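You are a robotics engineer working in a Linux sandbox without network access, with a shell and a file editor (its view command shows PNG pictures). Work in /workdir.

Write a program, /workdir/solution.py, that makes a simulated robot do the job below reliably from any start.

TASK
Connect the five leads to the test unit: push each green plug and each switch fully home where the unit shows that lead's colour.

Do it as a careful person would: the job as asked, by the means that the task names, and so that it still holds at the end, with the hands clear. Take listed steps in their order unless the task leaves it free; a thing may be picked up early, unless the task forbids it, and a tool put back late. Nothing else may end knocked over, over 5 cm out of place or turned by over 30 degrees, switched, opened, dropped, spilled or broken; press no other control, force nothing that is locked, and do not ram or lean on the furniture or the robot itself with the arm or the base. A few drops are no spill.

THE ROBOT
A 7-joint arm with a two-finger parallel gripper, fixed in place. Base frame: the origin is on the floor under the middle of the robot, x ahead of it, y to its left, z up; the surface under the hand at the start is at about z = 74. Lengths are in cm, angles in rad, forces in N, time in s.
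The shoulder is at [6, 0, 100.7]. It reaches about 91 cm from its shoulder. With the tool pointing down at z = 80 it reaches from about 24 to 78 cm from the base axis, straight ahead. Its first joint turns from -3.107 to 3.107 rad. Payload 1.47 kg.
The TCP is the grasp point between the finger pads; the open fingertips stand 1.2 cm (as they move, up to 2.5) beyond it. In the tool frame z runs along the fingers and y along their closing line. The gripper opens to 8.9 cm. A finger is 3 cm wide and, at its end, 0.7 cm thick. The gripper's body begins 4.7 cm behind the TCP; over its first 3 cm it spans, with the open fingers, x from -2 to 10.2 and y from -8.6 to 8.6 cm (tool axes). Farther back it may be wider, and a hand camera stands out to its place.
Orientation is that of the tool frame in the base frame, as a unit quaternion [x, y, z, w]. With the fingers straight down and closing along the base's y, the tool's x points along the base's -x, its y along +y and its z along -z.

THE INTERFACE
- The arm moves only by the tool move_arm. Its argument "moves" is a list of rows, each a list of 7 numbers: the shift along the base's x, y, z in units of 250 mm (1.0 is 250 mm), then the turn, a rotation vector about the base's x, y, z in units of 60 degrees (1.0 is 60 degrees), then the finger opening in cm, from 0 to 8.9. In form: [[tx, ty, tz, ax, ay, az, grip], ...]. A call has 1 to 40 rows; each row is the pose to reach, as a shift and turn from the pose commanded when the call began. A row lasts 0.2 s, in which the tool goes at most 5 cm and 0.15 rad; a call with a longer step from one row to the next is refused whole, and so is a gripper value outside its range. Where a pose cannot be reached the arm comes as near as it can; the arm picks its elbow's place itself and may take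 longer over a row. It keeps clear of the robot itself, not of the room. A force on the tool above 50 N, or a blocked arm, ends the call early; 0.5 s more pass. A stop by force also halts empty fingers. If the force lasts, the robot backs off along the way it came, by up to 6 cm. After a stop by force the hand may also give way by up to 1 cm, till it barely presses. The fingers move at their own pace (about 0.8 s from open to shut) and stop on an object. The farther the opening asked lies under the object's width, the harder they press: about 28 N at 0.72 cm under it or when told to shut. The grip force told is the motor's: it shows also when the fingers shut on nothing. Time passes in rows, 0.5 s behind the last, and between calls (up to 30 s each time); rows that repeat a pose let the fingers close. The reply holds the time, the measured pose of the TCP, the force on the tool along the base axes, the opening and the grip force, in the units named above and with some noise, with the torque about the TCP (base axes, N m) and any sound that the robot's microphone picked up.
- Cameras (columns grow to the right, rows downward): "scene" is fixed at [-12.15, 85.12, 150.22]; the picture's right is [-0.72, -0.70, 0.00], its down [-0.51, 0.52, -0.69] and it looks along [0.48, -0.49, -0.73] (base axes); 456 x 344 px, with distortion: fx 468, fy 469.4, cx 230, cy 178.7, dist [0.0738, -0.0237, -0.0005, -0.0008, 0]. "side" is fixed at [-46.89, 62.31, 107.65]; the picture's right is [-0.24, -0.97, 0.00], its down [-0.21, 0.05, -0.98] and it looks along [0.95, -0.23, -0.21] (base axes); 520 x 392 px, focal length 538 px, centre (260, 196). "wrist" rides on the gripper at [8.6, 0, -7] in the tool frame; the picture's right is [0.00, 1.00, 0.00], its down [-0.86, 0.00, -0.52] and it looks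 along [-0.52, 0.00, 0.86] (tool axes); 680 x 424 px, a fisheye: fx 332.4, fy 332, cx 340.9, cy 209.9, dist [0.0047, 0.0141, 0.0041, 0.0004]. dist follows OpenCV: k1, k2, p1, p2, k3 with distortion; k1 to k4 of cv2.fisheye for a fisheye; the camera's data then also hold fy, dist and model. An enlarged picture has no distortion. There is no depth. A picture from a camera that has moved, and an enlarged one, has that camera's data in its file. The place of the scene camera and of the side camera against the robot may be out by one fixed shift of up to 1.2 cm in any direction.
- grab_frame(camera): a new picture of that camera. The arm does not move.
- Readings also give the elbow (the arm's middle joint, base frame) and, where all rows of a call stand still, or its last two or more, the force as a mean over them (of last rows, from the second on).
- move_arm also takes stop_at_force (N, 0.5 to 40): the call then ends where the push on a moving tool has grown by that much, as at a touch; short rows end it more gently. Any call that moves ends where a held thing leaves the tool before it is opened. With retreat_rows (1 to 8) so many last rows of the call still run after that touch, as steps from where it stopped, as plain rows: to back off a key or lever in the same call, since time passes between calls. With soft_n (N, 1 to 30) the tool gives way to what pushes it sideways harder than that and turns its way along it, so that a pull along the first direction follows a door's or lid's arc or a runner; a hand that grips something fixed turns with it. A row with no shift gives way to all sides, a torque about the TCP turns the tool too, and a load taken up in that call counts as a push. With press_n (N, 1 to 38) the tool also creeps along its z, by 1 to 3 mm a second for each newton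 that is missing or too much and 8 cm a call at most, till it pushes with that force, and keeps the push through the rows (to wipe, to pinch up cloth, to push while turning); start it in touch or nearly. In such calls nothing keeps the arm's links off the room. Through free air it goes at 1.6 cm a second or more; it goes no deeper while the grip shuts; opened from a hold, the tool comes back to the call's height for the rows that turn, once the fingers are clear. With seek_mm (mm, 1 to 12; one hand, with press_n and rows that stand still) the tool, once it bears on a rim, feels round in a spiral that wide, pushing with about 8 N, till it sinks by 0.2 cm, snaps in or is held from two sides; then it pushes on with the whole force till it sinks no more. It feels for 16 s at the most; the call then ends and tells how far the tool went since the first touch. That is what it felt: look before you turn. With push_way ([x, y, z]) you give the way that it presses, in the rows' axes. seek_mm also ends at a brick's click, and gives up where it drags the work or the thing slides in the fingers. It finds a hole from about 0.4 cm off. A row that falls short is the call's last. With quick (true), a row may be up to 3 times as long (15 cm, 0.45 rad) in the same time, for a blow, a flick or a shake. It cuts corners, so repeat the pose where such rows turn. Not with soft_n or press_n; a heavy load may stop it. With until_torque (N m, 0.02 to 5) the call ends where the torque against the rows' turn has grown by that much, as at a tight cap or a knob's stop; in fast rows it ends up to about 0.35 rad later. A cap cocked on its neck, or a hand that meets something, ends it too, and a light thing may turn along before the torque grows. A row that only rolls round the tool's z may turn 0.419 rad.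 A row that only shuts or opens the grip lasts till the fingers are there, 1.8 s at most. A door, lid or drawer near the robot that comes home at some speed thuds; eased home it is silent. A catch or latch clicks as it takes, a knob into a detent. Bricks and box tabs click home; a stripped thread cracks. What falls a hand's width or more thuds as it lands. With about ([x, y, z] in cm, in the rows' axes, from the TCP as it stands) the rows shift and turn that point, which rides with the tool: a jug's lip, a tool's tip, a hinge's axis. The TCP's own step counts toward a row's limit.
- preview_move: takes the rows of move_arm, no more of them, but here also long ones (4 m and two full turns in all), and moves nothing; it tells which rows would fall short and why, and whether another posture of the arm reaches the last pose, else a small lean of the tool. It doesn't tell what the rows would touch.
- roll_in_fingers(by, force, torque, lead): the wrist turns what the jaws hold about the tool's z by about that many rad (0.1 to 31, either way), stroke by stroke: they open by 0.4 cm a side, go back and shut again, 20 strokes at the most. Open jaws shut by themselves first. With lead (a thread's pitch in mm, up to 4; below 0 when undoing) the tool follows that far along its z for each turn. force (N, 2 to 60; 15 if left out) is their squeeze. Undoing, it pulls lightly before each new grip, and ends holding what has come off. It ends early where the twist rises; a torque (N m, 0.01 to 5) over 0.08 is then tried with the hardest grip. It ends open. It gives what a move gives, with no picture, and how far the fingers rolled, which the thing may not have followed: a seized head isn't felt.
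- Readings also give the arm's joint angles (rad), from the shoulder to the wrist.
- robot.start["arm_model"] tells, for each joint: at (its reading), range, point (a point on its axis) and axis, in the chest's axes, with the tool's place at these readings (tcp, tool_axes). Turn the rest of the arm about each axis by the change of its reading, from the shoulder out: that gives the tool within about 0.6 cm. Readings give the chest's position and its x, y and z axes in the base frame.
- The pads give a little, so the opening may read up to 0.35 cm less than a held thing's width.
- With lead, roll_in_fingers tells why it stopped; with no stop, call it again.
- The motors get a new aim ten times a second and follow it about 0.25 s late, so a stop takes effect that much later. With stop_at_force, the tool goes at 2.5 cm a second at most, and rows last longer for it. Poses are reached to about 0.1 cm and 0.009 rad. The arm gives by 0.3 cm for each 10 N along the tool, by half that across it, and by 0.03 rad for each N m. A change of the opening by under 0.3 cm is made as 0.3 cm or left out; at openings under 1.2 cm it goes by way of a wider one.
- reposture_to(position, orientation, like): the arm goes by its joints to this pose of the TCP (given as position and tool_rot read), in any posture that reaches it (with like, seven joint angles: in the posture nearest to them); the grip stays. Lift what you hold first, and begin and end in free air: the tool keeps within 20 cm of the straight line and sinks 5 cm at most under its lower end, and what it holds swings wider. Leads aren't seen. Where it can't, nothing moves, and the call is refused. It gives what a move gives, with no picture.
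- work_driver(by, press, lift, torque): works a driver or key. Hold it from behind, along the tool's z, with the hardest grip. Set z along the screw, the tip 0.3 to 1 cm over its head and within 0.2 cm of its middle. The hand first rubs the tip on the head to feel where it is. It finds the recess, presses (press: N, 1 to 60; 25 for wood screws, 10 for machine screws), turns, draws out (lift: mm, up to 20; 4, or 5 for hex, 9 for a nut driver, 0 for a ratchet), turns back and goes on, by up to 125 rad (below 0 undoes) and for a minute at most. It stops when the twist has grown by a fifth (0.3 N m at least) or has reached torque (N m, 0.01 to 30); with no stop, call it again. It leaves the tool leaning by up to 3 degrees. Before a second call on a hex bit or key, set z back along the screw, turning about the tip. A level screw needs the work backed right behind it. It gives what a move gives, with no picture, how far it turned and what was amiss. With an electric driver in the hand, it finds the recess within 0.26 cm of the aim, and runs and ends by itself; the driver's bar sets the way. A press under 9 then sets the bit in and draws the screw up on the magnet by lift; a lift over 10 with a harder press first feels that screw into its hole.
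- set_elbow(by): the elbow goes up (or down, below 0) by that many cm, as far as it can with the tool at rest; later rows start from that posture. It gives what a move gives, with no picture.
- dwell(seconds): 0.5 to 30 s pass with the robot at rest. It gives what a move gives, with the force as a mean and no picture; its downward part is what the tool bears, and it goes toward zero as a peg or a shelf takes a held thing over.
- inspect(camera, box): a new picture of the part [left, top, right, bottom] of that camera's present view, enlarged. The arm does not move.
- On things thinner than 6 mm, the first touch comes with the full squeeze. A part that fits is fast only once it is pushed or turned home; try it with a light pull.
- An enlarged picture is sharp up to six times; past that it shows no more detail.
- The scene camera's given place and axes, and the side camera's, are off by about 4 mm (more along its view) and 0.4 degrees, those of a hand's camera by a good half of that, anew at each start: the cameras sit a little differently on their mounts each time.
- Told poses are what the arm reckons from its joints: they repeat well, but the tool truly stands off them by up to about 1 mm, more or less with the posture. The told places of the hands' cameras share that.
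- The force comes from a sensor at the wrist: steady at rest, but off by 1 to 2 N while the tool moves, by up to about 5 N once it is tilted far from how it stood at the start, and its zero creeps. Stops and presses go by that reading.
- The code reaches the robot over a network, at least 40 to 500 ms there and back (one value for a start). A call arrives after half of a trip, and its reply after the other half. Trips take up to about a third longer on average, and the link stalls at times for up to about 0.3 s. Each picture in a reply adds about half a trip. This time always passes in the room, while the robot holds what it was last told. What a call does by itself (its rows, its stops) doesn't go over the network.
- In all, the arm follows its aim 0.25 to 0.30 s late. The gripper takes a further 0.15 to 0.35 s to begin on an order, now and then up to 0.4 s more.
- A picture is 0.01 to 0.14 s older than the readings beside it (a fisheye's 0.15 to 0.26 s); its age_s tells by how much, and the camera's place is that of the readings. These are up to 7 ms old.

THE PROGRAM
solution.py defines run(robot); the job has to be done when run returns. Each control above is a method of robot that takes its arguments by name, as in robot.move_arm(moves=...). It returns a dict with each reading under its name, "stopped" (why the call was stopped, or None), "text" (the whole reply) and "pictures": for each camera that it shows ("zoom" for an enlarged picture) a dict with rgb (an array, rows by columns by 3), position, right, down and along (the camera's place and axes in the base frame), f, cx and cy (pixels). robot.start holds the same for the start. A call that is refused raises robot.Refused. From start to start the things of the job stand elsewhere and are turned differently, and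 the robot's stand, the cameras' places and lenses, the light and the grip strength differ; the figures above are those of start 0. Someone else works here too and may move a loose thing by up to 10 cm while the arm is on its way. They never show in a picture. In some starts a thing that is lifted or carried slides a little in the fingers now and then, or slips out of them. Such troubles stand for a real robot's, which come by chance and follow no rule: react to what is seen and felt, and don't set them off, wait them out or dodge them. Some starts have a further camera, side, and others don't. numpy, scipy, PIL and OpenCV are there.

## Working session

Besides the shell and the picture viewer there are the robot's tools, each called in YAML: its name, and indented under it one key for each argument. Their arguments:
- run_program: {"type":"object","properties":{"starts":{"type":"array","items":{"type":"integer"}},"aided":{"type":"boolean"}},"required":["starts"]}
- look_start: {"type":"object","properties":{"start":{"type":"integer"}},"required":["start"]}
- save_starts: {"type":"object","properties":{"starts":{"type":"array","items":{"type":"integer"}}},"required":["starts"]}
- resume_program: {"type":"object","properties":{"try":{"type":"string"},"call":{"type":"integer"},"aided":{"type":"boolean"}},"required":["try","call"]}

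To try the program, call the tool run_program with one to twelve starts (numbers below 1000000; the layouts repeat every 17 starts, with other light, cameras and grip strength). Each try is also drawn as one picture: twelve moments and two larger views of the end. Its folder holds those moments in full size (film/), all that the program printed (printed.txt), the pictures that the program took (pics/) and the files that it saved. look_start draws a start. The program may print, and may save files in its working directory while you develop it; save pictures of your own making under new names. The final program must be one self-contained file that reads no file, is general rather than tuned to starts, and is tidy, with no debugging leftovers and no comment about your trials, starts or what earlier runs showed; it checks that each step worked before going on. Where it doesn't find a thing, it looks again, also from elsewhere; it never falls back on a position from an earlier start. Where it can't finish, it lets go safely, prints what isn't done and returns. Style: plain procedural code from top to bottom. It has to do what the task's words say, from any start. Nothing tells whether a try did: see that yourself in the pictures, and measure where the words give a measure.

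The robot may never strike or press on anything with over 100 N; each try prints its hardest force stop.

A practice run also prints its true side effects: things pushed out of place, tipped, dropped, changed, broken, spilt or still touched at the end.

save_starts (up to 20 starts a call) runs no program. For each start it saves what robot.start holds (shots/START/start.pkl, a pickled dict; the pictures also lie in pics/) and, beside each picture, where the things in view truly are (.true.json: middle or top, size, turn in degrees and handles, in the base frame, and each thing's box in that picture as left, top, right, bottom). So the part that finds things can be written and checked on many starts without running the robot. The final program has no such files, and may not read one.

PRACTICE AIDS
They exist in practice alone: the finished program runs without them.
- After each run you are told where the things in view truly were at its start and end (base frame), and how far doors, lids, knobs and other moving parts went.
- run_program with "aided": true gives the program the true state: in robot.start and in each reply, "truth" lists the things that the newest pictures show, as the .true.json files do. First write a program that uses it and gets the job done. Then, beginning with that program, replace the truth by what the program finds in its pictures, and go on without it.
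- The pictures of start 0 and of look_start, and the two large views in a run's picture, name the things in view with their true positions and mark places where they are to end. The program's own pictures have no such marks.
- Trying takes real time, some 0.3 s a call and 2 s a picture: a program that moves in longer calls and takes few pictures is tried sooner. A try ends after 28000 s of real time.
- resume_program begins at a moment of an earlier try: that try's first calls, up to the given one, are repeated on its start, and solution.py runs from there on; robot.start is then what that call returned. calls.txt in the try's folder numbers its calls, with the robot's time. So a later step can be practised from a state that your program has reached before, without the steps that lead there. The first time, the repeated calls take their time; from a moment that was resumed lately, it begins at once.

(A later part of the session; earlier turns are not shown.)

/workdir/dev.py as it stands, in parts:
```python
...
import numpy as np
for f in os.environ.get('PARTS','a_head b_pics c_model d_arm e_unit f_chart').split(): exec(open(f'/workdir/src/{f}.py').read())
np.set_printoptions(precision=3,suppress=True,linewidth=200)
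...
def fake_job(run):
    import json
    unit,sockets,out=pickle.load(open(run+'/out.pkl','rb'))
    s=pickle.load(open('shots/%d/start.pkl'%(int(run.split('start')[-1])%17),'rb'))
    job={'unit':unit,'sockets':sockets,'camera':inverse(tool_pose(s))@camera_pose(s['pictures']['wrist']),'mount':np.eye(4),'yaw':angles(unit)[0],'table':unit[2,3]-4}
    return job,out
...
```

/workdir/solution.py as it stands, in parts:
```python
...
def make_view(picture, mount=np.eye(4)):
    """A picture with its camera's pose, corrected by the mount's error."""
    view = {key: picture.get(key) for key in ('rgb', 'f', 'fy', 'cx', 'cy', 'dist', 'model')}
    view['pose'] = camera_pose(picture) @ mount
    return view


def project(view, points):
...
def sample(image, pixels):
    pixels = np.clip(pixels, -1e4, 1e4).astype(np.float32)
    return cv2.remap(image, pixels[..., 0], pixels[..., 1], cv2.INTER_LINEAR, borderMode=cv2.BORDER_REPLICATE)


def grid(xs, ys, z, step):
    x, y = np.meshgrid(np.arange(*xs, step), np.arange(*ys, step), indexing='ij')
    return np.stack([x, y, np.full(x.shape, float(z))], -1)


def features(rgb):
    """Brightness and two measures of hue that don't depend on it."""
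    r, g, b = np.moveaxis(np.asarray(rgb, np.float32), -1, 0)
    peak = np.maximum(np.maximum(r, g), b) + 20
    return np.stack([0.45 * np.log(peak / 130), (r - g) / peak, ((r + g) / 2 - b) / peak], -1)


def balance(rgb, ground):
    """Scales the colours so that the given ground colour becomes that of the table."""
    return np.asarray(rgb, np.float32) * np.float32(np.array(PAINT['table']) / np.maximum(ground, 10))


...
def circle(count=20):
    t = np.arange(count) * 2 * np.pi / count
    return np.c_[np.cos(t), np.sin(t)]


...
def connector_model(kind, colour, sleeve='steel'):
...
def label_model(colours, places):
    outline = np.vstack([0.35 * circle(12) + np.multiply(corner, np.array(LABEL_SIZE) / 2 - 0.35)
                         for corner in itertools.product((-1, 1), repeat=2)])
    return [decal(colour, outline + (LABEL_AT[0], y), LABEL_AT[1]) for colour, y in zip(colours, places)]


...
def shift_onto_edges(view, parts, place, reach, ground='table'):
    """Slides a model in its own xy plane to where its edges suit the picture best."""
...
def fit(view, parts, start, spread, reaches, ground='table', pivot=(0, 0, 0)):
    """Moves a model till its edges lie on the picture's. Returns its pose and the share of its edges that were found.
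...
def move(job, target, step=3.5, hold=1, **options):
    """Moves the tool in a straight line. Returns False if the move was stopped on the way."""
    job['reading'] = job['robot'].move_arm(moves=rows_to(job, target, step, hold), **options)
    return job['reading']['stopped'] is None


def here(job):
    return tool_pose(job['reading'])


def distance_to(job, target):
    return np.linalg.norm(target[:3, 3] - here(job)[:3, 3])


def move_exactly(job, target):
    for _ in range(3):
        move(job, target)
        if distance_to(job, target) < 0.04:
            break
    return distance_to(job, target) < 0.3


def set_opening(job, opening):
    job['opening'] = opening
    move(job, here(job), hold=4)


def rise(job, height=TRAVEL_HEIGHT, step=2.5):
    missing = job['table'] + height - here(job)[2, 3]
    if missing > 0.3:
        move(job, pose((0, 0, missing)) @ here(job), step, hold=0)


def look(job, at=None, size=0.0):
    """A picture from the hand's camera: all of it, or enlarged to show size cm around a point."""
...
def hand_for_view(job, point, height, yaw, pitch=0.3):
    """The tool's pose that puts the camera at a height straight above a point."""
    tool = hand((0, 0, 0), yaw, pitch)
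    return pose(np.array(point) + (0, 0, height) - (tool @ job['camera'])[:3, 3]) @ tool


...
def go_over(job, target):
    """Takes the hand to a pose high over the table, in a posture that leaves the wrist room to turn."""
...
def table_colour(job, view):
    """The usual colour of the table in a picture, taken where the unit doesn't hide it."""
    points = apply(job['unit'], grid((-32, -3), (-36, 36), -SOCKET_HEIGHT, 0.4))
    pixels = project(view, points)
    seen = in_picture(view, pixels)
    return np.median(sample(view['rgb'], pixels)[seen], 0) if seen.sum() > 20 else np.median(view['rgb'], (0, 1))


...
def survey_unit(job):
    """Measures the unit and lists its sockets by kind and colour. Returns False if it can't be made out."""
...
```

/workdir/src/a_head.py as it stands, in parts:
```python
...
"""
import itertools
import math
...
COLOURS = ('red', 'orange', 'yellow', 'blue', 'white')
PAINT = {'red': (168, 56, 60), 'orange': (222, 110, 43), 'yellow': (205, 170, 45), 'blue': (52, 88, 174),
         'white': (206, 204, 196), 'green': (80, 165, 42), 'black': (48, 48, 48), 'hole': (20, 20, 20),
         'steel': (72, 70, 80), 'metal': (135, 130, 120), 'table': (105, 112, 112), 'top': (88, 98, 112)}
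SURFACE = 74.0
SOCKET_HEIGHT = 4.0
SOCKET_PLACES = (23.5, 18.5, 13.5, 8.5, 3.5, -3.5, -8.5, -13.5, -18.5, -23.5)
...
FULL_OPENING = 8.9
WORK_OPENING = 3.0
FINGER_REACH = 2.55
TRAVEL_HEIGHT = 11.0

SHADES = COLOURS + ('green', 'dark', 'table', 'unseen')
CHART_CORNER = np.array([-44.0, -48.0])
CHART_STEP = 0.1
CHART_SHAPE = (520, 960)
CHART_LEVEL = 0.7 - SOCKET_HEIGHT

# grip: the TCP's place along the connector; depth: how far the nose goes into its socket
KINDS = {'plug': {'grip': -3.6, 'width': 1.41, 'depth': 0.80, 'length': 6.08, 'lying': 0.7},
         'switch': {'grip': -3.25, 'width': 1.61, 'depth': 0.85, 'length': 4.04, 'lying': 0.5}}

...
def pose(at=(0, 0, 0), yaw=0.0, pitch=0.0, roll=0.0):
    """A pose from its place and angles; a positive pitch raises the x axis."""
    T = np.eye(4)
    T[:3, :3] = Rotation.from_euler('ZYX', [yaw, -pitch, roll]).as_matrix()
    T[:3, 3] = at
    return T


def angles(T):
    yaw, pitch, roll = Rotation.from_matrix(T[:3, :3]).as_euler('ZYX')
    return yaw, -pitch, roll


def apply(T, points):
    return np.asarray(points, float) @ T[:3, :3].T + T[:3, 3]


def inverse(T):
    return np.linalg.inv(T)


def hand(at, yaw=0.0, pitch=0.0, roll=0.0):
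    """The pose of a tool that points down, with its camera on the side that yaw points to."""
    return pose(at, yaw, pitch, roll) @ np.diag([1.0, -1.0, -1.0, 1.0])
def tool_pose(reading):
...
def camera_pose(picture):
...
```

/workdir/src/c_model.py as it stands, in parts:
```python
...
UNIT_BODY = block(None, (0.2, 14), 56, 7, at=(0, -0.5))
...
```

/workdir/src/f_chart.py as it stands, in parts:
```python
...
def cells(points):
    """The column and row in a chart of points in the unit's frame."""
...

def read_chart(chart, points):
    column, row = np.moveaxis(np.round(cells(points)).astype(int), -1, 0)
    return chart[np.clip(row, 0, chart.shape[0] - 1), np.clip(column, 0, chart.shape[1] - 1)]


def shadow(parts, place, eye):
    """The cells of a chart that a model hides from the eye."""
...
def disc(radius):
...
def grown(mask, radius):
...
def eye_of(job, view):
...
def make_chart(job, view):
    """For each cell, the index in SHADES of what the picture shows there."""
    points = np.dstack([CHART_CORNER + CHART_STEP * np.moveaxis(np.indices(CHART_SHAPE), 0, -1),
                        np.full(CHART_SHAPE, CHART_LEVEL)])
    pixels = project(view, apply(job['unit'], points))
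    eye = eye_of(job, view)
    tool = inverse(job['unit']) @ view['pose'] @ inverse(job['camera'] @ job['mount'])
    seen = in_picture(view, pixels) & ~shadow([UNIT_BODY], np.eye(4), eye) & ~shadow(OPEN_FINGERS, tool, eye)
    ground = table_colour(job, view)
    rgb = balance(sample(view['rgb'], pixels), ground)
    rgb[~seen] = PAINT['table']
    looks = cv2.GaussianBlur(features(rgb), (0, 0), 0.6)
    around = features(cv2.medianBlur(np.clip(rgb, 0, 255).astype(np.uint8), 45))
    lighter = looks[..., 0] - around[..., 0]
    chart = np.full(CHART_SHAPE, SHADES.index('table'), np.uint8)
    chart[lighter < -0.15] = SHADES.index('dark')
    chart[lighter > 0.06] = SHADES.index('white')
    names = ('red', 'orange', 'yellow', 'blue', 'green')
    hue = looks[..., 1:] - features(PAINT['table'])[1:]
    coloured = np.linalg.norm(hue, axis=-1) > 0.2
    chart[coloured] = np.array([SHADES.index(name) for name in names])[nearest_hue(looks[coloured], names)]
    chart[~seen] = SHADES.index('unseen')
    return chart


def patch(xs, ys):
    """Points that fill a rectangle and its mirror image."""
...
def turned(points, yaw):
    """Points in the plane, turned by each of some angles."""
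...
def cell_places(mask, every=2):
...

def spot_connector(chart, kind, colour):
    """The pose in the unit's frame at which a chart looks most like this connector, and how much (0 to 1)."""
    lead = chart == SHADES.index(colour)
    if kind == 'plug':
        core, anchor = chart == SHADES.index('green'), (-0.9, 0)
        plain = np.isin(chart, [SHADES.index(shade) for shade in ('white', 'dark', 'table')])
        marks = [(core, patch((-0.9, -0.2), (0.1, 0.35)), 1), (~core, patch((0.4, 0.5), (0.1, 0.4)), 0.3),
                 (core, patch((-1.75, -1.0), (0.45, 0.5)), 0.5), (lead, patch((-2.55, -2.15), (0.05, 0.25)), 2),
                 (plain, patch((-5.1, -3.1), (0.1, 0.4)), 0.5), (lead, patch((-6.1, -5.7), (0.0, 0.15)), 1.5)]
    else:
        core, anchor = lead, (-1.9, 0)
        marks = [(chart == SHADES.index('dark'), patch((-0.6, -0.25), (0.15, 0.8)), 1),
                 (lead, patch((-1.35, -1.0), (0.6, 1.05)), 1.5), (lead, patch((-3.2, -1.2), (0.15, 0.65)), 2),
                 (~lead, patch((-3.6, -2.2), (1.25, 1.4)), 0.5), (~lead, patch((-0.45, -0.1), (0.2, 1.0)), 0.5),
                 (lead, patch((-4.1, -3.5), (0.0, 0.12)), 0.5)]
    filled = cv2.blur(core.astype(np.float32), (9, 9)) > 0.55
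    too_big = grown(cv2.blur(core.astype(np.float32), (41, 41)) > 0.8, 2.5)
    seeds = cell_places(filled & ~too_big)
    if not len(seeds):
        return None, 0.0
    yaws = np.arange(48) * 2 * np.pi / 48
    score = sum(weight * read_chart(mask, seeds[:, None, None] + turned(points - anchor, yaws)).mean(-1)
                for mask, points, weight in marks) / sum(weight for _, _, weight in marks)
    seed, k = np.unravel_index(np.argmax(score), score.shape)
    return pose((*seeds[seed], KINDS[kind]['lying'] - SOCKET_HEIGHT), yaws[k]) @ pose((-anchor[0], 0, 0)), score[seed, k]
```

```bash
cd /workdir; python3 - <<'E'
p='/workdir/src/f_chart.py'
s=open(p).read()
s=s.replace("""    chart[~seen] = SHADES.index('unseen')
    return chart
""","""    large_things = np.linalg.norm(around[..., 1:] - features(PAINT['table'])[1:], axis=-1) > 0.3
    chart[~seen | grown(cv2.erode(large_things.astype(np.uint8), disc(1.2)), 2.6)] = SHADES.index('unseen')
    return chart
""")
s=s.replace("""    ground = table_colour(job, view)
    rgb = balance(sample(view['rgb'], pixels), ground)
""","""    rgb = balance(sample(view['rgb'], pixels), table_colour(job, view))
""")
i=s.index("def spot_connector")
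s=s[:i]+'''def shows(chart, *shades):
    return np.isin(chart, [SHADES.index(shade) for shade in shades])


def spot_connector(chart, end, where):
    """The pose in the unit's frame at which a chart looks most like a connector, and how much (0 to 1)."""
    kind, colour = end
    lead = shows(chart, colour)
    if kind == 'plug':
        core, anchor = shows(chart, 'green'), (-0.9, 0)
        marks = [(core, patch((-0.9, -0.2), (0.1, 0.35)), 1), (core, patch((-1.75, -1.0), (0.45, 0.5)), 0.5),
                 (lead, patch((-2.55, -2.15), (0.05, 0.25)), 2), (lead, patch((-6.1, -5.7), (0.0, 0.15)), 1.5),
                 (shows(chart, 'white', 'dark', 'table'), patch((-5.1, -3.1), (0.1, 0.4)), 0.5)]
        beside = patch((0.4, 0.5), (0.1, 0.4))
    else:
        core, anchor = lead, (-1.9, 0)
        marks = [(shows(chart, 'dark'), patch((-0.6, -0.25), (0.15, 0.8)), 1), (lead, patch((-1.35, -1.0), (0.6, 1.05)), 1.5),
                 (lead, patch((-3.2, -1.2), (0.15, 0.65)), 2), (lead, patch((-4.1, -3.5), (0.0, 0.12)), 0.5)]
        beside = np.vstack([patch((-4.6, -2.2), (1.3, 1.4)), patch((-5.2, -4.0), (0.7, 0.9)), patch((-0.4, -0.1), (0.2, 1.0))])
    seeds = cell_places((cv2.blur(core.astype(np.float32), (9, 9)) > 0.55) & where)
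    if not len(seeds):
        return None, 0.0
    yaws = np.arange(48) * 2 * np.pi / 48

    def share(mask, points):
        return read_chart(mask, seeds[:, None, None] + turned(points - anchor, yaws)).mean(-1)

    score = np.average([share(mask, points) for mask, points, _ in marks], 0, [weight for _, _, weight in marks])
    score -= 0.6 * share(core, beside)
    seed, k = np.unravel_index(np.argmax(score), score.shape)
    return pose((*seeds[seed], KINDS[kind]['lying'] - SOCKET_HEIGHT), yaws[k]) @ pose((-anchor[0], 0, 0)), score[seed, k]


def around_point(point, radius):
    mask = np.zeros(CHART_SHAPE, np.uint8)
    return cv2.circle(mask, [int(v) for v in cells(point)], round(radius / CHART_STEP), 1, -1) > 0


def along_line(points, radius):
    mask = np.zeros(CHART_SHAPE, np.uint8)
    return grown(cv2.polylines(mask, [np.round(cells(points)).astype(np.int32)], False, 1), radius)


def trace_cable(chart, colour, tail, steps):
    """Follows a lead's cable backward from a connector's tail. Returns points 0.5 cm apart."""
    worth = shows(chart, colour) + 0.3 * shows(chart, 'dark') + 0.15 * shows(chart, *COLOURS)
    worth = cv2.GaussianBlur(worth.astype(np.float32), (0, 0), 1.5)
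    bends = np.linspace(-0.36, 0.36, 7)
    paths, headings, scores = tail[None, None, :2, 3], np.array([angles(tail)[0] + math.pi]), np.zeros(1)
    for _ in range(steps):
        parent = np.repeat(np.arange(len(paths)), len(bends))
        headings = (headings[:, None] + bends).ravel()
        points = paths[parent, -1] + 0.5 * np.c_[np.cos(headings), np.sin(headings)]
        scores = (scores[:, None] - 2.0 * bends ** 2).ravel() + read_chart(worth, points)
        order = np.argsort(-scores)
        _, first = np.unique(np.round(np.c_[points, headings][order] / 0.12), axis=0, return_index=True)
        keep = order[np.sort(first)[:150]]
        paths, headings, scores = np.concatenate([paths[parent[keep]], points[keep, None]], 1), headings[keep], scores[keep]
    return paths[0]
'''
open(p,'w').write(s)
E
cat > src/g_find.py <<'E'
# Finding the connectors. An end is a pair of kind and colour; its place is its pose in the unit's frame.

def partner(end):
    return ('switch' if end[0] == 'plug' else 'plug'), end[1]


def name_of(end):
    return f"the {end[1]} lead's {end[0]}"


def home_place(job, end):
    return pose((KINDS[end[0]]['depth'], job['sockets'][end], 0))


def grip_point(end, place):
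    return apply(place, (KINDS[end[0]]['grip'], 0, 0))


def footprint(end, place):
    return shadow(connector_model(*end)[:-1], place, place[:3, 3] + (0, 0, 1000))


def view_from(job, point, height, yaw):
    """Takes the camera over a point of the unit's frame, or as near to that as leaves the arm room to fold."""
    point = apply(job['unit'], point)
    pitch = np.clip((np.linalg.norm(point[:2]) - 30) / 30, 0.05, 0.3)
    target = hand_for_view(job, point, height, job['yaw'] + yaw, pitch)
    target[:2, 3] *= max(1, NEAREST / np.linalg.norm(target[:2, 3]))
    rise(job)
    job['opening'] = FULL_OPENING
    move(job, target, hold=2)
    if distance_to(job, target) > 1 or np.abs(job['reading']['joint angles'])[[2, 4]].max() > 1.7:
        debug('  reposture', distance_to(job, target), job['reading']['joint angles'])
        go_over(job, pose((0, 0, 5)) @ target)
        move(job, target, hold=2)


def socket_seen(job, view, end):
    """The pose of a socket's mouth, measured from the labels above it."""
    y = job['sockets'][end]
    near = [label for label, place in zip(job['labels'], SOCKET_PLACES) if abs(place - y) < 8]
    unit, share = fit(view, near, job['unit'], (0.3, 0.3, 0.3, 0.003, 0.002, 0.003), (0.4, 0.3, 0.2, 0.1, 0.1), 'top', (0, y, 0))
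    return pose(apply(unit if share > 0.5 else job['unit'], (0, y, 0)), job['yaw'])


def depth_in_socket(job, view, end):
    """How deep a connector is seen to sit in its socket, or None if it isn't there."""
    mouth = socket_seen(job, view, end)
    parts = connector_model(*end)[2:]
    fits = [fit(view, parts, mouth @ pose((depth, 0, 0)), (0.4, 0.1, 0.05, 0.01, 0.02, 0.02), (0.3, 0.2, 0.1, 0.1), pivot=(-1, 0, 0))
            for depth in (KINDS[end[0]]['depth'], 0.3)]
    place, share = max(fits, key=lambda result: result[1])
    job['dev'].append('%s%s %.2f %.2f' % (end[1][0], end[0][0], share, apply(inverse(mouth), place[:3, 3])[0]))  # dev
    return apply(inverse(mouth), place[:3, 3])[0] if share > 0.5 else None


def survey_table(job, spots):
    """Looks at the table from above some spots and notes which connectors are in their sockets and where the others lie."""
    if apply(inverse(job['unit']), here(job)[:3, 3])[1] < 0:
        spots = spots[::-1]
    views = []
    for x, y in spots:
        view_from(job, (x, y, -SOCKET_HEIGHT), 26, 0)
        views.append(look(job))
    eyes = np.array([eye_of(job, view) for view in views])
    job['dev'] = []  # dev
    job['depths'] = {}
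    for end, y in job['sockets'].items():
        depth = depth_in_socket(job, views[np.argmin(np.linalg.norm(eyes - (-5, y, 0), axis=1))], end)
        if depth is not None:
            job['depths'][end] = depth
    charts = [make_chart(job, view) for view in views]
    distances = [np.linalg.norm(chart_points() - eye, axis=-1) + 1000 * shows(chart, 'unseen') for chart, eye in zip(charts, eyes)]
    job['chart'] = np.choose(np.argmin(distances, 0), charts)
    job['loose'] = {}
    scores = {}
    for chart, eye, distance in zip(charts, eyes, distances):
        where = distance < 42
        for end in job['depths']:
            where &= ~grown(shadow(connector_model(*end), home_place(job, end), eye), 0.3)
        for end in set(job['sockets']) - set(job['depths']):
            place, score = spot_connector(chart, end, where & ~job['false leads'].get(end, np.False_))
            if score > 0.55 and (score := score - 0.01 * read_chart(distance, place[:3, 3])) > scores.get(end, 0):
                scores[end], job['loose'][end] = score, place
    dev_survey(job, views, scores)  # dev


def examine(job, end):
    """Takes a close look at a loose connector. Returns its place and a chart of its surroundings, or None."""
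    rough = job['loose'][end]
    middle = grip_point(end, rough)
    view_from(job, middle, 19.5, angles(rough)[0])
    view = look(job)
    chart = make_chart(job, view)
    where = around_point(middle, 12) & ~job['false leads'].get(end, np.False_)
    for other in job['depths']:
        where &= ~grown(shadow(connector_model(*other), home_place(job, other), eye_of(job, view)), 0.3)
    rough, score = spot_connector(chart, end, where)
    if score < 0.5:
        return None
    close = look(job, apply(job['unit'] @ rough, (-KINDS[end[0]]['length'] / 2, 0, 0)), 4.5)
    parts = connector_model(*end)
    start = shift_onto_edges(close, parts, job['unit'] @ rough, 0.6)
    place, share = fit(close, parts, start, (0.5, 0.5, 0.2, 0.2, 0.1, 0.15), (0.4, 0.3, 0.2, 0.1, 0.06, 0.06), pivot=(-2.5, 0, 0))
    place = inverse(job['unit']) @ place
    dev_close(job, end, view, close, place, score, share)  # dev
    if share < 0.35:
        return None
    return place, chart, eye_of(job, view)
E
cat > src/h_plan.py <<'E'
# Choosing what to take next, where to hold it and where to lay it

def cable_when_home(job, colour):
    """The bow that a lead's cable will make on the table once both its ends are home."""
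    a, b = (apply(home_place(job, (kind, colour)), (-KINDS[kind]['length'], 0, 0))[:2] for kind in KINDS)
    t = np.linspace(0, 1, 60)[:, None]
    for bow in range(30, 0, -1):
        pulls = (0.9 * a + 0.1 * b - (bow, 0), 0.1 * a + 0.9 * b - (bow, 0))
        path = (1 - t) ** 3 * a + 3 * t * (1 - t) * ((1 - t) * pulls[0] + t * pulls[1]) + t ** 3 * b
        if np.linalg.norm(np.diff(path, axis=0), axis=1).sum() < CABLE_LENGTH:
            break
    return path


def covering(job, colour, end):
    """How much a lead, once home, will be in the way of taking a loose connector (0 to 1)."""
    gap = np.linalg.norm(cable_when_home(job, colour) - grip_point(end, job['loose'][end])[:2], axis=1).min()
    return np.clip((4.5 - gap) / 2.5, 0, 1)


def leading_end(job, colour):
    """The end of a lead that gets to its socket without passing the other end, which would twist a loop into it."""
    def lead_over_partner(end):
        side = np.sign(job['sockets'][end] - job['sockets'][partner(end)])
        return side * (job['sockets'][end] - grip_point(partner(end), job['loose'][partner(end)])[1])
    return max(((kind, colour) for kind in KINDS), key=lead_over_partner)


def choose_end(job, ends):
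    """A lead that is begun is finished first; new leads go in the order that buries the fewest loose connectors."""
    colours = sorted({colour for kind, colour in ends if partner((kind, colour)) in ends})
    single = [end for end in ends if end[1] not in colours]
    if single:
        return min(single, key=lambda end: job['tries'][end])
    cost = {(a, b): sum(covering(job, a, (kind, b)) for kind in KINDS) for a, b in itertools.permutations(colours, 2)}
    order = min(itertools.permutations(colours), key=lambda order: sum(cost[pair] for pair in itertools.combinations(order, 2)))
    return leading_end(job, order[0])


def tall_things(job):
    mask = shadow([UNIT_BODY], np.eye(4), np.array([0, 0, 1000.0]))
    for end in job['depths']:
        mask |= footprint(end, home_place(job, end))
    return mask


def other_connectors(job, end):
    mask = np.zeros(CHART_SHAPE, bool)
    for other, place in job['loose'].items():
        if other != end:
            mask |= footprint(other, place)
    return mask


def list_holds(job, end, place, chart, eye):
    """Places where the fingers could take a lead, from the connector's own grip backward along the cable.

    Each has its pose, its distance behind the nose, the opening it needs and the area of what is in the fingers' way.
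    """
    kind, colour = end
    size = KINDS[kind]
    cable = trace_cable(chart, colour, place @ pose((-size['length'], 0, 0)), 36)
    outline = grown(shadow(connector_model(*end)[:-1], place, eye), 0.35)
    own = shows(chart, colour) & (outline | along_line(cable, 0.5))
    if kind == 'plug':
        own |= shows(chart, 'green', 'white') & outline
    foreign = cv2.morphologyEx((shows(chart, 'green', *COLOURS) & ~own).astype(np.uint8), cv2.MORPH_OPEN, np.ones((2, 3)))
    foreign = (foreign > 0) | other_connectors(job, end)
    tall = tall_things(job)
    line = np.vstack([place[:2, 3], cable])
    lengths = np.r_[0, size['length'] + 0.5 * np.arange(len(cable))]
    holds = []
    for behind in np.arange(-size['grip'], lengths[-1] - 1.5, 0.5):
        front, middle, back = np.array([np.interp(behind + np.array([-1.5, 0, 1.5]), lengths, axis) for axis in line.T]).T
        hold = pose((*(front + 2 * middle + back) / 4, -SOCKET_HEIGHT), math.atan2(*(front - back)[::-1]))
        on_body = behind < size['length'] + 1.2
        opening = BODY_OPENING if on_body else CABLE_OPENING
        clutter = area_in(foreign, hold, (-1.7, 1.7), opening / 2 + 0.8) + area_in(tall, hold, (-1.9, 1.9), opening / 2 + 2)
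        if not holds:
            clutter += area_in(foreign, hold, (1.7, behind), 0.6)
        if on_body or area_in(own, hold, (-1.5, 1.5), 0.4) > 0.3:
            holds.append({'pose': hold, 'behind': behind, 'opening': opening, 'clutter': clutter})
    job['dev'] = (foreign, tall, cable)  # dev
    return holds


def area_in(mask, place, xs, half_width):
    points = apply(place, grid(xs, (-half_width, half_width), 0, CHART_STEP))
    return read_chart(mask, points).sum() * CHART_STEP ** 2


def choose_resting_place(job, end, hold):
    """Where to draw a hold to, so that the connector trails out onto a clear part of the table."""
    others = [colour for colour in COLOURS if colour != end[1]]
    tall = tall_things(job)
    taken = shows(job['chart'], 'unseen', *others) & ~grown(footprint(end, job['loose'][end]), 0.5)
    taken = cv2.morphologyEx(taken.astype(np.uint8), cv2.MORPH_OPEN, np.ones((2, 3))) > 0
    room = CHART_STEP * cv2.distanceTransform((~(taken | tall | other_connectors(job, end))).astype(np.uint8), cv2.DIST_L2, 5)
    anchor = home_place(job, partner(end)) if partner(end) in job['depths'] else None
    best, choice = -np.inf, None
    for turn, distance in itertools.product(np.linspace(-1.4, 1.4, 15), range(4, 26, 2)):
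        goal = hold['pose'] @ pose(yaw=turn) @ pose((-distance, 0, 0))
        x, y = goal[:2, 3]
        body = apply(goal, [(hold['behind'] - behind, 0, 0) for behind in (1.5, 2.5, 3.5, 4.5)])
        score = min(read_chart(room, body).min(), 4.5) + min(read_chart(room, goal[:3, 3]), 2.0)
        score -= 0.06 * distance + 0.4 * abs(turn) + 1.5 * max(abs(angles(goal)[0]) - 1.2, 0)
        score -= max(WORK_AREA[0] - x, 0) + max(x + 8, 0) + max(abs(y) - WORK_AREA[1], 0)
        score -= max(NEAREST - np.linalg.norm(apply(job['unit'], goal[:3, 3])[:2]), 0)
        score -= 5 * read_chart(tall, np.linspace(hold['pose'][:3, 3], goal[:3, 3], 20)).any()
        if anchor is not None:
            slack = CABLE_LENGTH - hold['behind'] - np.linalg.norm(apply(anchor, (-10, 0, 0))[:2] - apply(goal, (-4, 0, 0))[:2])
            score -= max(7 - slack, 0)
        if score > best:
            best, choice = score, goal
    return choice
E
cat > src/i_act.py <<'E'
# Taking, moving and pushing home

def heard(job, sound):
    return any(sound in line for line in job['reading']['text'].splitlines() if line.startswith('heard'))


def hand_at(job, hold, height):
    """The tool's pose with the middle of its fingertips at a height above a pose in the unit's frame."""
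    place = job['unit'] @ hold
    return hand((*place[:2, 3], job['table'] + height), angles(place)[0], 0.06) @ pose((0, -job['centre'], -FINGER_REACH))


def let_go(job):
    set_opening(job, WORK_OPENING)
    rise(job)


def take(job, hold):
    """Brings the fingers down on both sides of a hold and shuts them. Returns False if they got nothing."""
    on_cable = hold['opening'] == CABLE_OPENING
    job['opening'] = hold['opening']
    move(job, hand_at(job, hold['pose'], 8))
    if not move(job, hand_at(job, hold['pose'], 2.4), 0.5, stop_at_force=5):
        return False
    move_exactly(job, hand_at(job, hold['pose'], 2.4))
    move(job, hand_at(job, hold['pose'], 0.17), 0.3, stop_at_force=4)
    say(job, 'down')  # dev
    if distance_to(job, hand_at(job, hold['pose'], 0.17)) > 0.5:
        return False
    if on_cable and job['reading']['stopped'] is None:
        move(job, hand_at(job, hold['pose'], -0.25), 0.06, stop_at_force=2.5)
        say(job, 'touch')  # dev
    set_opening(job, 0.0)
    say(job, 'grip')  # dev
    return job['reading']['gripper_width'] > 0.08


def lay_down(job, hold):
    """Lowers what the fingers hold onto the table at a pose in the unit's frame and lets go."""
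    move(job, hand_at(job, hold, 0.35), 0.4, stop_at_force=4)
    say(job, 'laid')  # dev
    let_go(job)


def draw_clear(job, end, hold):
    """Draws a connector by its tail or its cable out of what crowds it."""
    goal = choose_resting_place(job, end, hold)
    dev_hold(job, end, hold, goal)  # dev
    if not take(job, hold):
        let_go(job)
        return
    first = hold['pose'] @ pose((-2, 0, 0))
    if move(job, hand_at(job, first, 1.0), 0.5, hold=0, stop_at_force=6):
        move(job, hand_at(job, goal, 1.8), 0.5, stop_at_force=6)
    say(job, 'drawn')  # dev
    tips = inverse(job['unit']) @ here(job) @ pose((0, job['centre'], FINGER_REACH)) @ hand((0, 0, 0))
    lay_down(job, tips)


def measure_held(job, end, held):
    """Where the connector sits in the fingers, as its pose in the tool's frame, or None if it isn't seen there."""
    guess = here(job) @ held
    view = look(job, apply(guess, (-1.5, 0, 0)), 2.6)
    parts = connector_model(*end, sleeve=None)
    place, share = guess, 0.0
    for pitch in (0, 0.2, -0.2):
        start = shift_onto_edges(view, parts, guess @ pose((-3, 0, 0), pitch=pitch) @ pose((3, 0, 0)), 1.0)
        found = fit(view, parts, start, (0.3, 0.2, 0.2, 0.1, 0.1, 0.03), (0.3, 0.2, 0.15, 0.1, 0.06, 0.05), pivot=(-3, 0, 0))
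        if found[1] > share + 0.03:
            place, share = found
    debug('    held', share, apply(inverse(guess), place[:3, 3]), np.degrees(angles(inverse(guess) @ place)))
    return inverse(here(job)) @ place if share > 0.6 else None


def push_home(job, end, mouth, held):
    """Pushes the held connector in by small steps, giving way sideways. Returns True once it has snapped in."""
    axes = mouth[:3, :3]
    rest = np.array(job['reading']['wrist_force'])
    line = here(job)[:3, 3]
    touch, snapped = None, False
    log = []  # dev
    for _ in range(24):
        force = axes.T @ (job['reading']['wrist_force'] - rest)
        depth = apply(inverse(mouth), (here(job) @ held)[:3, 3])[0]
        log.append('(%.2f|%.0f %.0f %.0f%s)' % (depth, *force, ' S' if heard(job, 'snap') else ''))  # dev
        if touch is None and force[0] < -2:
            touch = depth
        blocked = force[0] < -20 and depth - touch < 0.06
        if snapped or blocked or force[0] < -42 or depth > KINDS[end[0]]['depth'] + 0.6:
            break
        snapped = heard(job, 'snap')
        aside = axes.T @ (here(job)[:3, 3] - line)
        give = np.clip(aside + force / 50, -0.2, 0.2) - aside
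        move(job, pose(axes @ (0.22, give[1], give[2])) @ here(job))
    snapped |= heard(job, 'snap')
    debug('    push', *log)
    for _ in range(3):
        force = job['reading']['wrist_force'] - rest
        if np.linalg.norm(force) < 2:
            break
        move(job, pose(force / 26) @ here(job))
    return snapped


def connect(job, end, place, hold):
    """Takes a connector by its grip, carries it to its socket and pushes it home. Returns True if it snapped in."""
    size = KINDS[end[0]]
    dev_hold(job, end, hold, None)  # dev
    if not take(job, hold) or abs(job['reading']['gripper_width'] - size['width']) > 0.1:
        let_go(job)
        return False
    held = inverse(here(job)) @ job['unit'] @ place
    mouth = job['unit'] @ pose((0, job['sockets'][end], 0))
    behind = pose((min(hold['pose'][0, 3], -13), job['sockets'][end], 0))
    carried = (move(job, hand_at(job, hold['pose'], CARRY_HEIGHT), 0.5, hold=0, stop_at_force=6)
               and move(job, hand_at(job, behind, CARRY_HEIGHT), 0.5, hold=0, stop_at_force=6))
    say(job, 'carried')  # dev
    if not carried:
        if job['reading']['gripper_width'] > 0.08:
            move(job, hand_at(job, hold['pose'], CARRY_HEIGHT), 2)
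            lay_down(job, hold['pose'])
        return False
    for lower in (0, 0.15, -0.15, 0.3):
        move(job, mouth @ pose((-2, 0, 3)) @ inverse(held), 1.5)
        held = measure_held(job, end, held)
        if held is None:
            break
        job['centre'] = grip_point(end, held)[1]
        mouth = socket_seen(job, look(job), end)
        job['table'] = mouth[2, 3] - SOCKET_HEIGHT
        move(job, mouth @ pose((-1.0, 0, -lower)) @ inverse(held), 1.5)
        move_exactly(job, mouth @ pose((-0.35, 0, -lower)) @ inverse(held))
        if push_home(job, end, mouth, held):
            let_go(job)
            return True
        move(job, mouth @ pose((-1.5, 0, 0)) @ inverse(held), 0.5)
    move(job, hand_at(job, behind @ pose((-8, 0, 0)), CARRY_HEIGHT), 1.5)
    lay_down(job, behind @ pose((-8, 0, 0)))
    return False


def work_on(job, end):
    """One step for a loose connector: connects it if the fingers have room at its grip, else draws it clear."""
    seen = examine(job, end)
    if seen is None:
        job['false leads'][end] = job['false leads'].get(end, np.False_) | around_point(grip_point(end, job['loose'][end]), 3)
        return
    job['false leads'] = {}
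    place, chart, eye = seen
    job['loose'][end] = place
    holds = list_holds(job, end, place, chart, eye)
    if holds[0]['clutter'] < 0.06:
        if connect(job, end, place, holds[0]):
            job['snapped'].add(end)
    else:
        draw_clear(job, end, min(holds, key=lambda hold: hold['clutter'] + 0.01 * hold['behind']))


def run(robot):
    start = robot.start
    wrist = start['pictures']['wrist'] if 'wrist' in start['pictures'] else robot.grab_frame(camera='wrist')['pictures']['wrist']
    job = {'robot': robot, 'reading': start, 'opening': FULL_OPENING, 'table': SURFACE, 'lens': make_view(wrist),
           'camera': inverse(tool_pose(start)) @ camera_pose(wrist), 'mount': np.eye(4), 'centre': 0.0,
           'snapped': set(), 'false leads': {}, 'tries': collections.Counter()}
    dev_begin(job)  # dev
    if not survey_unit(job):
        print('Nothing is connected: the test unit could not be made out.')
        return
    for _ in range(30):
        survey_table(job, SURVEY_SPOTS)
        ends = [end for end in job['loose'] if job['tries'][end] < 7]
        if not ends:
            break
        end = choose_end(job, ends)
        job['tries'][end] += 1
        work_on(job, end)
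    dev_end(job)  # dev
    print('not home:', [name_of(end) for end in job['sockets'] if end not in job['depths']])
E
cat > src/x_dev.py <<'E'
import pickle
np.set_printoptions(precision=2, suppress=True, linewidth=200)
PAL = np.array([(255,0,0),(255,130,0),(255,255,0),(0,80,255),(255,255,255),(0,255,0),(0,0,0),(110,110,110),(60,40,60),(255,0,255)], np.uint8)
DEV = {'n': 0, 'out': []}
def debug(*a):
    print(*[round(float(v), 2) if isinstance(v, float) else v for v in a])

def tag(end): return end[1][0].upper() + end[0][0]

def say(job, what):
    r = job['reading']
    extra = [l for l in r['text'].split('\n') if l.startswith(('heard', 'the tool went'))]
    debug('   ', what, r['time_s'], apply(inverse(job['unit']), r['position']), 'F', r['wrist_force'], 'w', r['gripper_width'], (r['stopped'] or '')[15:55], *extra)

def slim(v): return {k: x for k, x in v.items() if k != 'features'}

def dev_begin(job):
    robot = job['robot']
    class Spy:
        Refused = robot.Refused; start = robot.start
        def __getattr__(self, name):
            def call(**k):
                r = getattr(robot, name)(**k); DEV['calls'] = DEV.get('calls', 0) + 1
                for l in r.get('text', '').split('\n'):
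                    if (l.startswith('heard') and 'snap' not in l) or 'left the tool' in l: print('    !!', DEV['calls'], l[:90])
                return r
            return call
    job['robot'] = Spy()

def dev_survey(job, views, scores):
    DEV['n'] += 1
    DEV['out'].append(('survey', DEV['n'], [slim(v) for v in views], dict(job['loose']), dict(job['depths'])))
    print('#%d call %d t %.0f' % (DEV['n'], DEV.get('calls', 0), job['reading']['time_s']), 'in:', ' '.join('%s %.2f' % (tag(e), d) for e, d in job['depths'].items()), '| lost:', [tag(e) for e in job['sockets'] if e not in job['depths'] and e not in job['loose']])
    print('    seat', ' | '.join(job['dev']))
    print('    loose', ' '.join('%s(%.0f %.0f %.0f° %.2f)' % (tag(e), *grip_point(e, P)[:2], math.degrees(angles(P)[0]), scores[e]) for e, P in job['loose'].items()))

def dev_close(job, end, view, close, place, score, share):
    DEV['out'].append(('close', DEV['n'], end, slim(view), slim(close), place))
    debug('  ', tag(end), 'score', score, 'share', share, grip_point(end, place), np.degrees(angles(place)))

def dev_hold(job, end, hold, goal):
    DEV['out'].append(('hold', DEV['n'], end, hold, goal, [np.packbits(m) for m in job['dev'][:2]], job['dev'][2]))
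    debug('   ', 'CONNECT' if goal is None else 'DRAW', 'call', DEV.get('calls', 0), 'behind', hold['behind'], 'clutter', hold['clutter'], *(() if goal is None else ('to', goal[:2, 3], math.degrees(angles(goal)[0]))))

def dev_end(job):
    keep = {k: job[k] for k in ('unit', 'sockets', 'camera', 'mount', 'yaw', 'table', 'labels', 'centre') if k in job}
    pickle.dump((keep, DEV['out']), open('out.pkl', 'wb'))


E
python3 - <<'E'
p='/workdir/src/a_head.py'
s=open(p).read()
s=s.replace("import itertools","import collections\nimport itertools")
s=s.replace("""WORK_OPENING = 3.0
""","""WORK_OPENING = 2.8
BODY_OPENING = 2.6
CABLE_OPENING = 1.5
""")
s=s.replace("""TRAVEL_HEIGHT = 11.0
""","""TRAVEL_HEIGHT = 11.0
CARRY_HEIGHT = 6.5
NEAREST = 29.0
CABLE_LENGTH = 45.0
WORK_AREA = (-30, 32)
SURVEY_SPOTS = ((-9, 19), (-9, 0), (-9, -19))
""")
s=s.replace("'depth': 0.80","'depth': 0.75").replace("'depth': 0.85","'depth': 0.75")
open(p,'w').write(s)
p='/workdir/src/f_chart.py'
s=open(p).read()
s=s.replace("""    points = np.dstack([CHART_CORNER + CHART_STEP * np.moveaxis(np.indices(CHART_SHAPE), 0, -1),
                        np.full(CHART_SHAPE, CHART_LEVEL)])
    pixels = project(view, apply(job['unit'], points))
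""","""    pixels = project(view, apply(job['unit'], chart_points()))
""")
s=s.replace("""def read_chart""","""def chart_points():
    return np.dstack([CHART_CORNER + CHART_STEP * np.moveaxis(np.indices(CHART_SHAPE), 0, -1), np.full(CHART_SHAPE, CHART_LEVEL)])


def read_chart""")
open(p,'w').write(s)
p='/workdir/dev.py'
s=open(p).read()
s=s.replace("'a_head b_pics c_model d_arm e_unit f_chart'","'a_head b_pics c_model d_arm e_unit f_chart g_find h_plan i_act x_dev'")
open(p,'w').write(s)
E
cat > build.sh <<'E'
#!/bin/bash
cd /workdir/src
for f in a_head b_pics c_model d_arm e_unit f_chart g_find h_plan i_act x_dev "$@"; do sed -e :a -e '/^\n*$/{$d;N;ba' -e '}' $f.py; echo; echo; done > ../solution.py
cd ..; python3 -m py_compile solution.py
E
chmod +x build.sh; ./build.sh
cat > t_c.py <<'E'
exec(open('dev.py').read())
import collections
for run in ('runs/012_start6','runs/012_start2'):
    job,out=fake_job(run)
    job.update({'false leads':{},'tries':collections.Counter(),'reading':{'time_s':0},'labels':label_model([c for (k,c) in job['sockets']],SOCKET_PLACES)})
    for k,M in enumerate([o for o in out if o[0]=='mosaic']):
        it=iter(M[1]); look=lambda job:next(it); view_from=lambda *a:None; here=lambda job:job['unit']
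        t=time.time(); survey_table(job,SURVEY_SPOTS); print(round(time.time()-t,1), job['loose'] and choose_end(job,list(job['loose'])))
E
python3 t_c.py
```

```text
#1 call 0 t 0 in:  | lost: []
    seat rp 0.12 0.29 | bp 0.04 0.21 | yp 0.14 0.26 | wp 0.10 0.33 | op 0.10 0.29 | bs 0.01 0.84 | rs 0.15 0.47 | ws 0.21 0.38 | ys 0.00 0.68 | os 0.00 0.69
    loose Bp(-11 -8 15° 0.71) Yp(-10 -21 0° 0.75) Rp(-7 14 -22° 0.74) Op(-11 4 -8° 0.75) Bs(-10 -12 15° 0.73) Ys(-9 -26 0° 0.74) Rs(-8 9 -22° 0.72) Os(-11 -1 -15° 0.72) Ws(-13 20 -8° 0.73) Wp(-12 25 -8° 0.74)
2.3 ('switch', 'orange')
#2 call 0 t 0 in: Op 0.76 | lost: []
    seat rp 0.11 0.32 | bp 0.04 0.25 | yp 0.10 0.28 | wp 0.09 0.77 | op 0.67 0.76 | bs 0.01 0.81 | rs 0.16 0.45 | ws 0.25 0.36 | ys 0.00 0.68 | os 0.00 0.68
    loose Bp(-11 -8 15° 0.74) Ws(-13 20 -8° 0.73) Rp(-7 14 -22° 0.74) Bs(-10 -12 15° 0.73) Rs(-8 9 -22° 0.73) Os(-8 -4 -15° 0.74) Wp(-12 25 -8° 0.74) Yp(-10 -21 0° 0.75) Ys(-9 -26 0° 0.74)
2.2 ('switch', 'orange')
#3 call 0 t 0 in: Op 0.74 Os 0.82 | lost: []
    seat rp 0.10 0.28 | bp 0.02 0.22 | yp 0.15 0.23 | wp 0.07 0.75 | op 0.66 0.74 | bs 0.00 0.82 | rs 0.16 0.41 | ws 0.26 0.38 | ys 0.00 0.69 | os 0.99 0.82
    loose Bp(-11 -7 15° 0.74) Yp(-10 -21 0° 0.71) Rp(-7 13 -22° 0.74) Bs(-10 -12 15° 0.73) Ys(-9 -26 0° 0.74) Rs(-8 9 -22° 0.70) Wp(-12 25 -8° 0.70) Ws(-13 20 -8° 0.75)
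2.0 ('plug', 'blue')
#4 call 0 t 0 in: Rp 0.80 Op 0.74 Os 0.84 | lost: []
    seat rp 0.79 0.80 | bp 0.00 0.74 | yp 0.11 0.25 | wp 0.10 0.26 | op 0.67 0.74 | bs 0.00 0.92 | rs 0.16 0.42 | ws 0.16 0.38 | ys 0.00 0.68 | os 0.97 0.84
    loose Bp(-11 -7 15° 0.74) Ws(-13 20 -8° 0.75) Bs(-10 -12 15° 0.73) Rs(-8 9 -30° 0.72) Wp(-12 25 -8° 0.72) Yp(-10 -21 0° 0.71) Ys(-9 -26 0° 0.74)
1.9 ('switch', 'red')
#5 call 0 t 0 in: Bp 0.78 Op 0.74 Os 0.84 | lost: []
    seat rp 0.49 0.77 | bp 0.77 0.78 | yp 0.12 0.23 | wp 0.10 0.27 | op 0.64 0.74 | bs 0.02 0.81 | rs 0.16 0.43 | ws 0.24 0.38 | ys 0.00 0.70 | os 0.94 0.84
    loose Ws(-13 20 -8° 0.74) Rp(-13 25 7° 0.43) Bs(-3 -9 -53° 0.73) Rs(-8 9 -30° 0.70) Wp(-12 25 -8° 0.72) Yp(-10 -21 0° 0.72) Ys(-9 -26 0° 0.74)
1.9 ('switch', 'blue')
#6 call 0 t 0 in: Rp 0.78 Bp 0.78 Op 0.75 Os 0.81 | lost: []
    seat rp 0.56 0.78 | bp 0.76 0.78 | yp 0.12 0.23 | wp 0.09 0.77 | op 0.71 0.75 | bs 0.00 0.87 | rs 0.16 0.44 | ws 0.27 0.36 | ys 0.00 0.67 | os 0.98 0.81
    loose Yp(-10 -21 0° 0.72) Bs(-3 -9 -53° 0.73) Ys(-9 -26 0° 0.74) Rs(-8 9 -30° 0.71) Ws(-13 20 -8° 0.74) Wp(-12 25 -8° 0.74)
1.8 ('switch', 'blue')
#7 call 0 t 0 in: Rp 0.76 Bp 0.77 Op 0.74 Rs 0.84 Os 0.81 | lost: []
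    seat rp 0.62 0.76 | bp 0.78 0.77 | yp 0.10 0.24 | wp 0.10 0.27 | op 0.58 0.74 | bs 0.01 0.44 | rs 0.92 0.84 | ws 0.25 0.37 | ys 0.00 0.68 | os 0.99 0.81
    loose Yp(-10 -21 0° 0.72) Bs(-3 -9 -53° 0.73) Ys(-9 -26 0° 0.74) Ws(-13 20 0° 0.58) Wp(-12 25 -8° 0.67)
1.8 ('switch', 'blue')
#8 call 0 t 0 in: Rp 0.75 Bp 0.79 Op 0.77 Rs 0.85 Os 0.82 | lost: []
    seat rp 0.51 0.75 | bp 0.77 0.79 | yp 0.12 0.26 | wp 0.14 0.31 | op 0.58 0.77 | bs 0.01 0.82 | rs 0.93 0.85 | ws 0.29 0.38 | ys 0.01 0.69 | os 1.00 0.82
    loose Yp(-10 -21 0° 0.72) Bs(-3 -9 -53° 0.73) Ys(-9 -26 0° 0.74) Ws(-12 23 0° 0.71) Wp(-13 25 -8° 0.65)
1.8 ('switch', 'blue')
#9 call 0 t 0 in: Rp 0.74 Bp 0.78 Op 0.76 Rs 0.84 Os 0.83 | lost: []
    seat rp 0.54 0.74 | bp 0.73 0.78 | yp 0.10 0.24 | wp 0.17 0.34 | op 0.56 0.76 | bs 0.01 0.90 | rs 0.99 0.84 | ws 0.26 0.40 | ys 0.02 0.71 | os 0.98 0.83
    loose Bs(-3 -9 -53° 0.73) Ws(-9 22 60° 0.57) Yp(-10 -21 0° 0.72) Ys(-9 -26 0° 0.74) Wp(-2 11 68° 0.38)
1.9 ('switch', 'blue')
#10 call 0 t 0 in: Bp 0.81 Op 0.74 Rs 0.83 | lost: ['Rp', 'Wp']
    seat rp 0.48 0.77 | bp 0.72 0.81 | yp 0.12 0.29 | wp 0.13 0.30 | op 0.69 0.74 | bs 0.00 0.85 | rs 1.00 0.83 | ws 0.21 0.39 | ys 0.04 0.70 | os 0.00 0.71
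    loose Bs(-3 -9 -53° 0.73) Os(-1 6 -105° 0.61) Ws(-9 22 60° 0.56) Yp(-9 -21 7° 0.75) Ys(-9 -26 0° 0.74)
2.0 ('switch', 'blue')
#11 call 0 t 0 in: Rp 0.75 Bp 0.80 Op 0.75 Rs 0.83 Ys 0.84 | lost: ['Wp']
    seat rp 0.51 0.75 | bp 0.76 0.80 | yp 0.12 0.27 | wp 0.11 0.30 | op 0.53 0.75 | bs 0.00 0.79 | rs 0.98 0.83 | ws 0.28 0.40 | ys 0.88 0.84 | os 0.09 0.45
    loose Yp(-9 -21 -15° 0.75) Bs(-3 -9 -53° 0.73) Os(-1 6 -97° 0.61) Ws(-9 22 60° 0.57)
1.6 ('plug', 'yellow')
#12 call 0 t 0 in:  | lost: []
    seat rp 0.07 0.34 | bp 0.05 0.79 | yp 0.11 0.34 | wp 0.16 0.29 | op 0.12 0.32 | bs 0.23 0.47 | rs 0.15 0.45 | ws 0.24 0.39 | ys 0.09 0.39 | os 0.16 0.45
    loose Bp(-12 -8 15° 0.73) Ws(-17 16 -15° 0.74) Yp(-12 -20 7° 0.74) Rp(-7 14 22° 0.74) Op(-12 3 15° 0.74) Bs(-11 -13 15° 0.73) Ys(-11 -25 7° 0.74) Rs(-5 10 15° 0.70) Os(-10 -2 7° 0.73) Wp(-16 21 -15° 0.67)
2.4 ('switch', 'orange')
#13 call 0 t 0 in: Op 0.73 | lost: []
    seat rp 0.05 0.82 | bp 0.04 0.83 | yp 0.10 0.37 | wp 0.12 0.79 | op 0.59 0.73 | bs 0.22 0.47 | rs 0.06 0.25 | ws 0.26 0.38 | ys 0.03 0.41 | os 0.17 0.44
    loose Bp(-12 -8 15° 0.73) Ws(-18 16 -15° 0.73) Rp(-6 14 22° 0.73) Bs(-11 -13 15° 0.73) Rs(-4 10 22° 0.72) Os(-7 -3 -8° 0.72) Wp(-16 21 -15° 0.67) Yp(-12 -20 7° 0.74) Ys(-11 -25 7° 0.74)
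2.3 ('switch', 'orange')
#14 call 0 t 0 in: Op 0.76 Os 0.82 | lost: []
    seat rp 0.09 0.35 | bp 0.04 0.80 | yp 0.10 0.35 | wp 0.15 0.78 | op 0.55 0.76 | bs 0.25 0.46 | rs 0.08 0.26 | ws 0.25 0.42 | ys 0.02 0.44 | os 0.84 0.82
    loose Bp(-12 -8 15° 0.73) Ws(-17 16 -15° 0.73) Yp(-12 -20 15° 0.67) Bs(-11 -13 15° 0.73) Ys(-11 -25 7° 0.74) Rs(-4 9 22° 0.71) Rp(-6 14 22° 0.74) Wp(-16 21 -15° 0.66)
2.1 ('plug', 'blue')
#15 call 0 t 0 in: Os 0.83 | lost: []
    seat rp 0.47 0.80 | bp 0.05 0.30 | yp 0.11 0.35 | wp 0.13 0.70 | op 0.48 0.74 | bs 0.20 0.44 | rs 0.13 0.46 | ws 0.26 0.38 | ys 0.16 0.44 | os 0.98 0.83
    loose Bp(-12 -8 15° 0.73) Ws(-17 16 -15° 0.74) Rp(-16 21 -22° 0.38) Bs(-11 -13 15° 0.73) Rs(-4 10 -15° 0.72) Wp(-16 21 -15° 0.62) Yp(-12 -20 15° 0.66) Op(-12 -18 -45° 0.49) Ys(-11 -25 7° 0.74)
2.1 ('plug', 'orange')
#16 call 0 t 0 in: Bp 0.78 Os 0.84 | lost: []
    seat rp 0.46 0.79 | bp 0.55 0.78 | yp 0.12 0.33 | wp 0.15 0.38 | op 0.48 0.75 | bs 0.09 0.38 | rs 0.09 0.26 | ws 0.26 0.38 | ys 0.09 0.43 | os 1.00 0.84
    loose Ws(-18 16 -15° 0.73) Rp(-16 21 -22° 0.38) Bs(-2 -11 -53° 0.71) Rs(-4 11 -15° 0.72) Wp(-16 21 -15° 0.62) Yp(-12 -20 7° 0.71) Op(-12 -18 -45° 0.45) Ys(-11 -25 7° 0.73)
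2.0 ('switch', 'blue')
#17 call 0 t 0 in: Op 0.72 Os 0.81 | lost: []
    seat rp 0.38 0.79 | bp 0.42 0.78 | yp 0.11 0.34 | wp 0.13 0.38 | op 0.57 0.72 | bs 0.21 0.47 | rs 0.16 0.24 | ws 0.28 0.37 | ys 0.15 0.43 | os 0.87 0.81
    loose Ws(-18 16 -15° 0.73) Yp(-12 -20 7° 0.71) Bs(-2 -11 -53° 0.71) Ys(-11 -25 7° 0.74) Rs(-4 11 -15° 0.72) Bp(-12 19 142° 0.28) Rp(-16 21 -22° 0.35) Wp(-16 21 -15° 0.64)
2.0 ('switch', 'white')
#18 call 0 t 0 in: Rs 0.84 Os 0.83 | lost: []
    seat rp 0.43 0.80 | bp 0.50 0.78 | yp 0.11 0.34 | wp 0.05 0.79 | op 0.44 0.75 | bs 0.18 0.47 | rs 0.64 0.84 | ws 0.24 0.41 | ys 0.16 0.44 | os 0.98 0.83
    loose Ws(-18 16 -15° 0.73) Yp(-12 -20 7° 0.71) Op(-12 -18 -45° 0.46) Bs(-2 -11 -53° 0.72) Ys(-11 -25 7° 0.74) Bp(-12 19 142° 0.26) Rp(-13 18 105° 0.33) Wp(-16 21 -15° 0.67)
1.8 ('plug', 'orange')
#19 call 0 t 0 in: Op 0.75 Rs 0.86 Ws 0.82 Os 0.84 | lost: ['Bp']
    seat rp 0.38 0.81 | bp 0.47 0.79 | yp 0.10 0.34 | wp 0.06 0.37 | op 0.55 0.75 | bs 0.22 0.50 | rs 0.79 0.86 | ws 0.82 0.82 | ys 0.01 0.72 | os 0.82 0.84
    loose Yp(-12 -20 7° 0.71) Bs(-2 -11 -53° 0.63) Ys(-11 -25 7° 0.74) Rp(-13 19 120° 0.32) Wp(-15 19 82° 0.70)
1.8 ('switch', 'blue')
#20 call 0 t 0 in: Bp 0.79 Rs 0.85 Ws 0.79 Os 0.82 | lost: ['Rp', 'Wp']
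    seat rp 0.40 0.80 | bp 0.51 0.79 | yp 0.12 0.35 | wp 0.38 0.82 | op 0.45 0.74 | bs 0.18 0.51 | rs 0.78 0.85 | ws 0.80 0.79 | ys 0.16 0.44 | os 1.00 0.82
    loose Bs(-2 -11 -53° 0.61) Yp(-12 -20 7° 0.71) Op(-12 -18 -45° 0.46) Ys(-11 -25 15° 0.74)
1.7 ('switch', 'blue')
#21 call 0 t 0 in: Rs 0.84 Ws 0.82 Os 0.85 | lost: ['Rp', 'Bp', 'Yp', 'Wp', 'Op']
    seat rp 0.38 0.81 | bp 0.45 0.79 | yp 0.40 0.76 | wp 0.37 0.81 | op 0.41 0.75 | bs 0.24 0.48 | rs 0.68 0.84 | ws 0.83 0.82 | ys 0.03 0.41 | os 0.91 0.85
    loose Bs(-3 -10 -45° 0.61) Ys(-11 -20 -60° 0.73)
1.7 ('switch', 'blue')
#22 call 0 t 0 in: Bp 0.78 Op 0.74 Rs 0.86 Ws 0.79 Os 0.82 | lost: ['Rp', 'Yp', 'Wp']
    seat rp 0.47 0.78 | bp 0.50 0.78 | yp 0.43 0.77 | wp 0.37 0.78 | op 0.51 0.74 | bs 0.02 0.31 | rs 0.77 0.86 | ws 0.80 0.79 | ys 0.15 0.43 | os 0.97 0.82
    loose Bs(-3 -10 -45° 0.61) Ys(-11 -20 -60° 0.72)
1.8 ('switch', 'blue')
```

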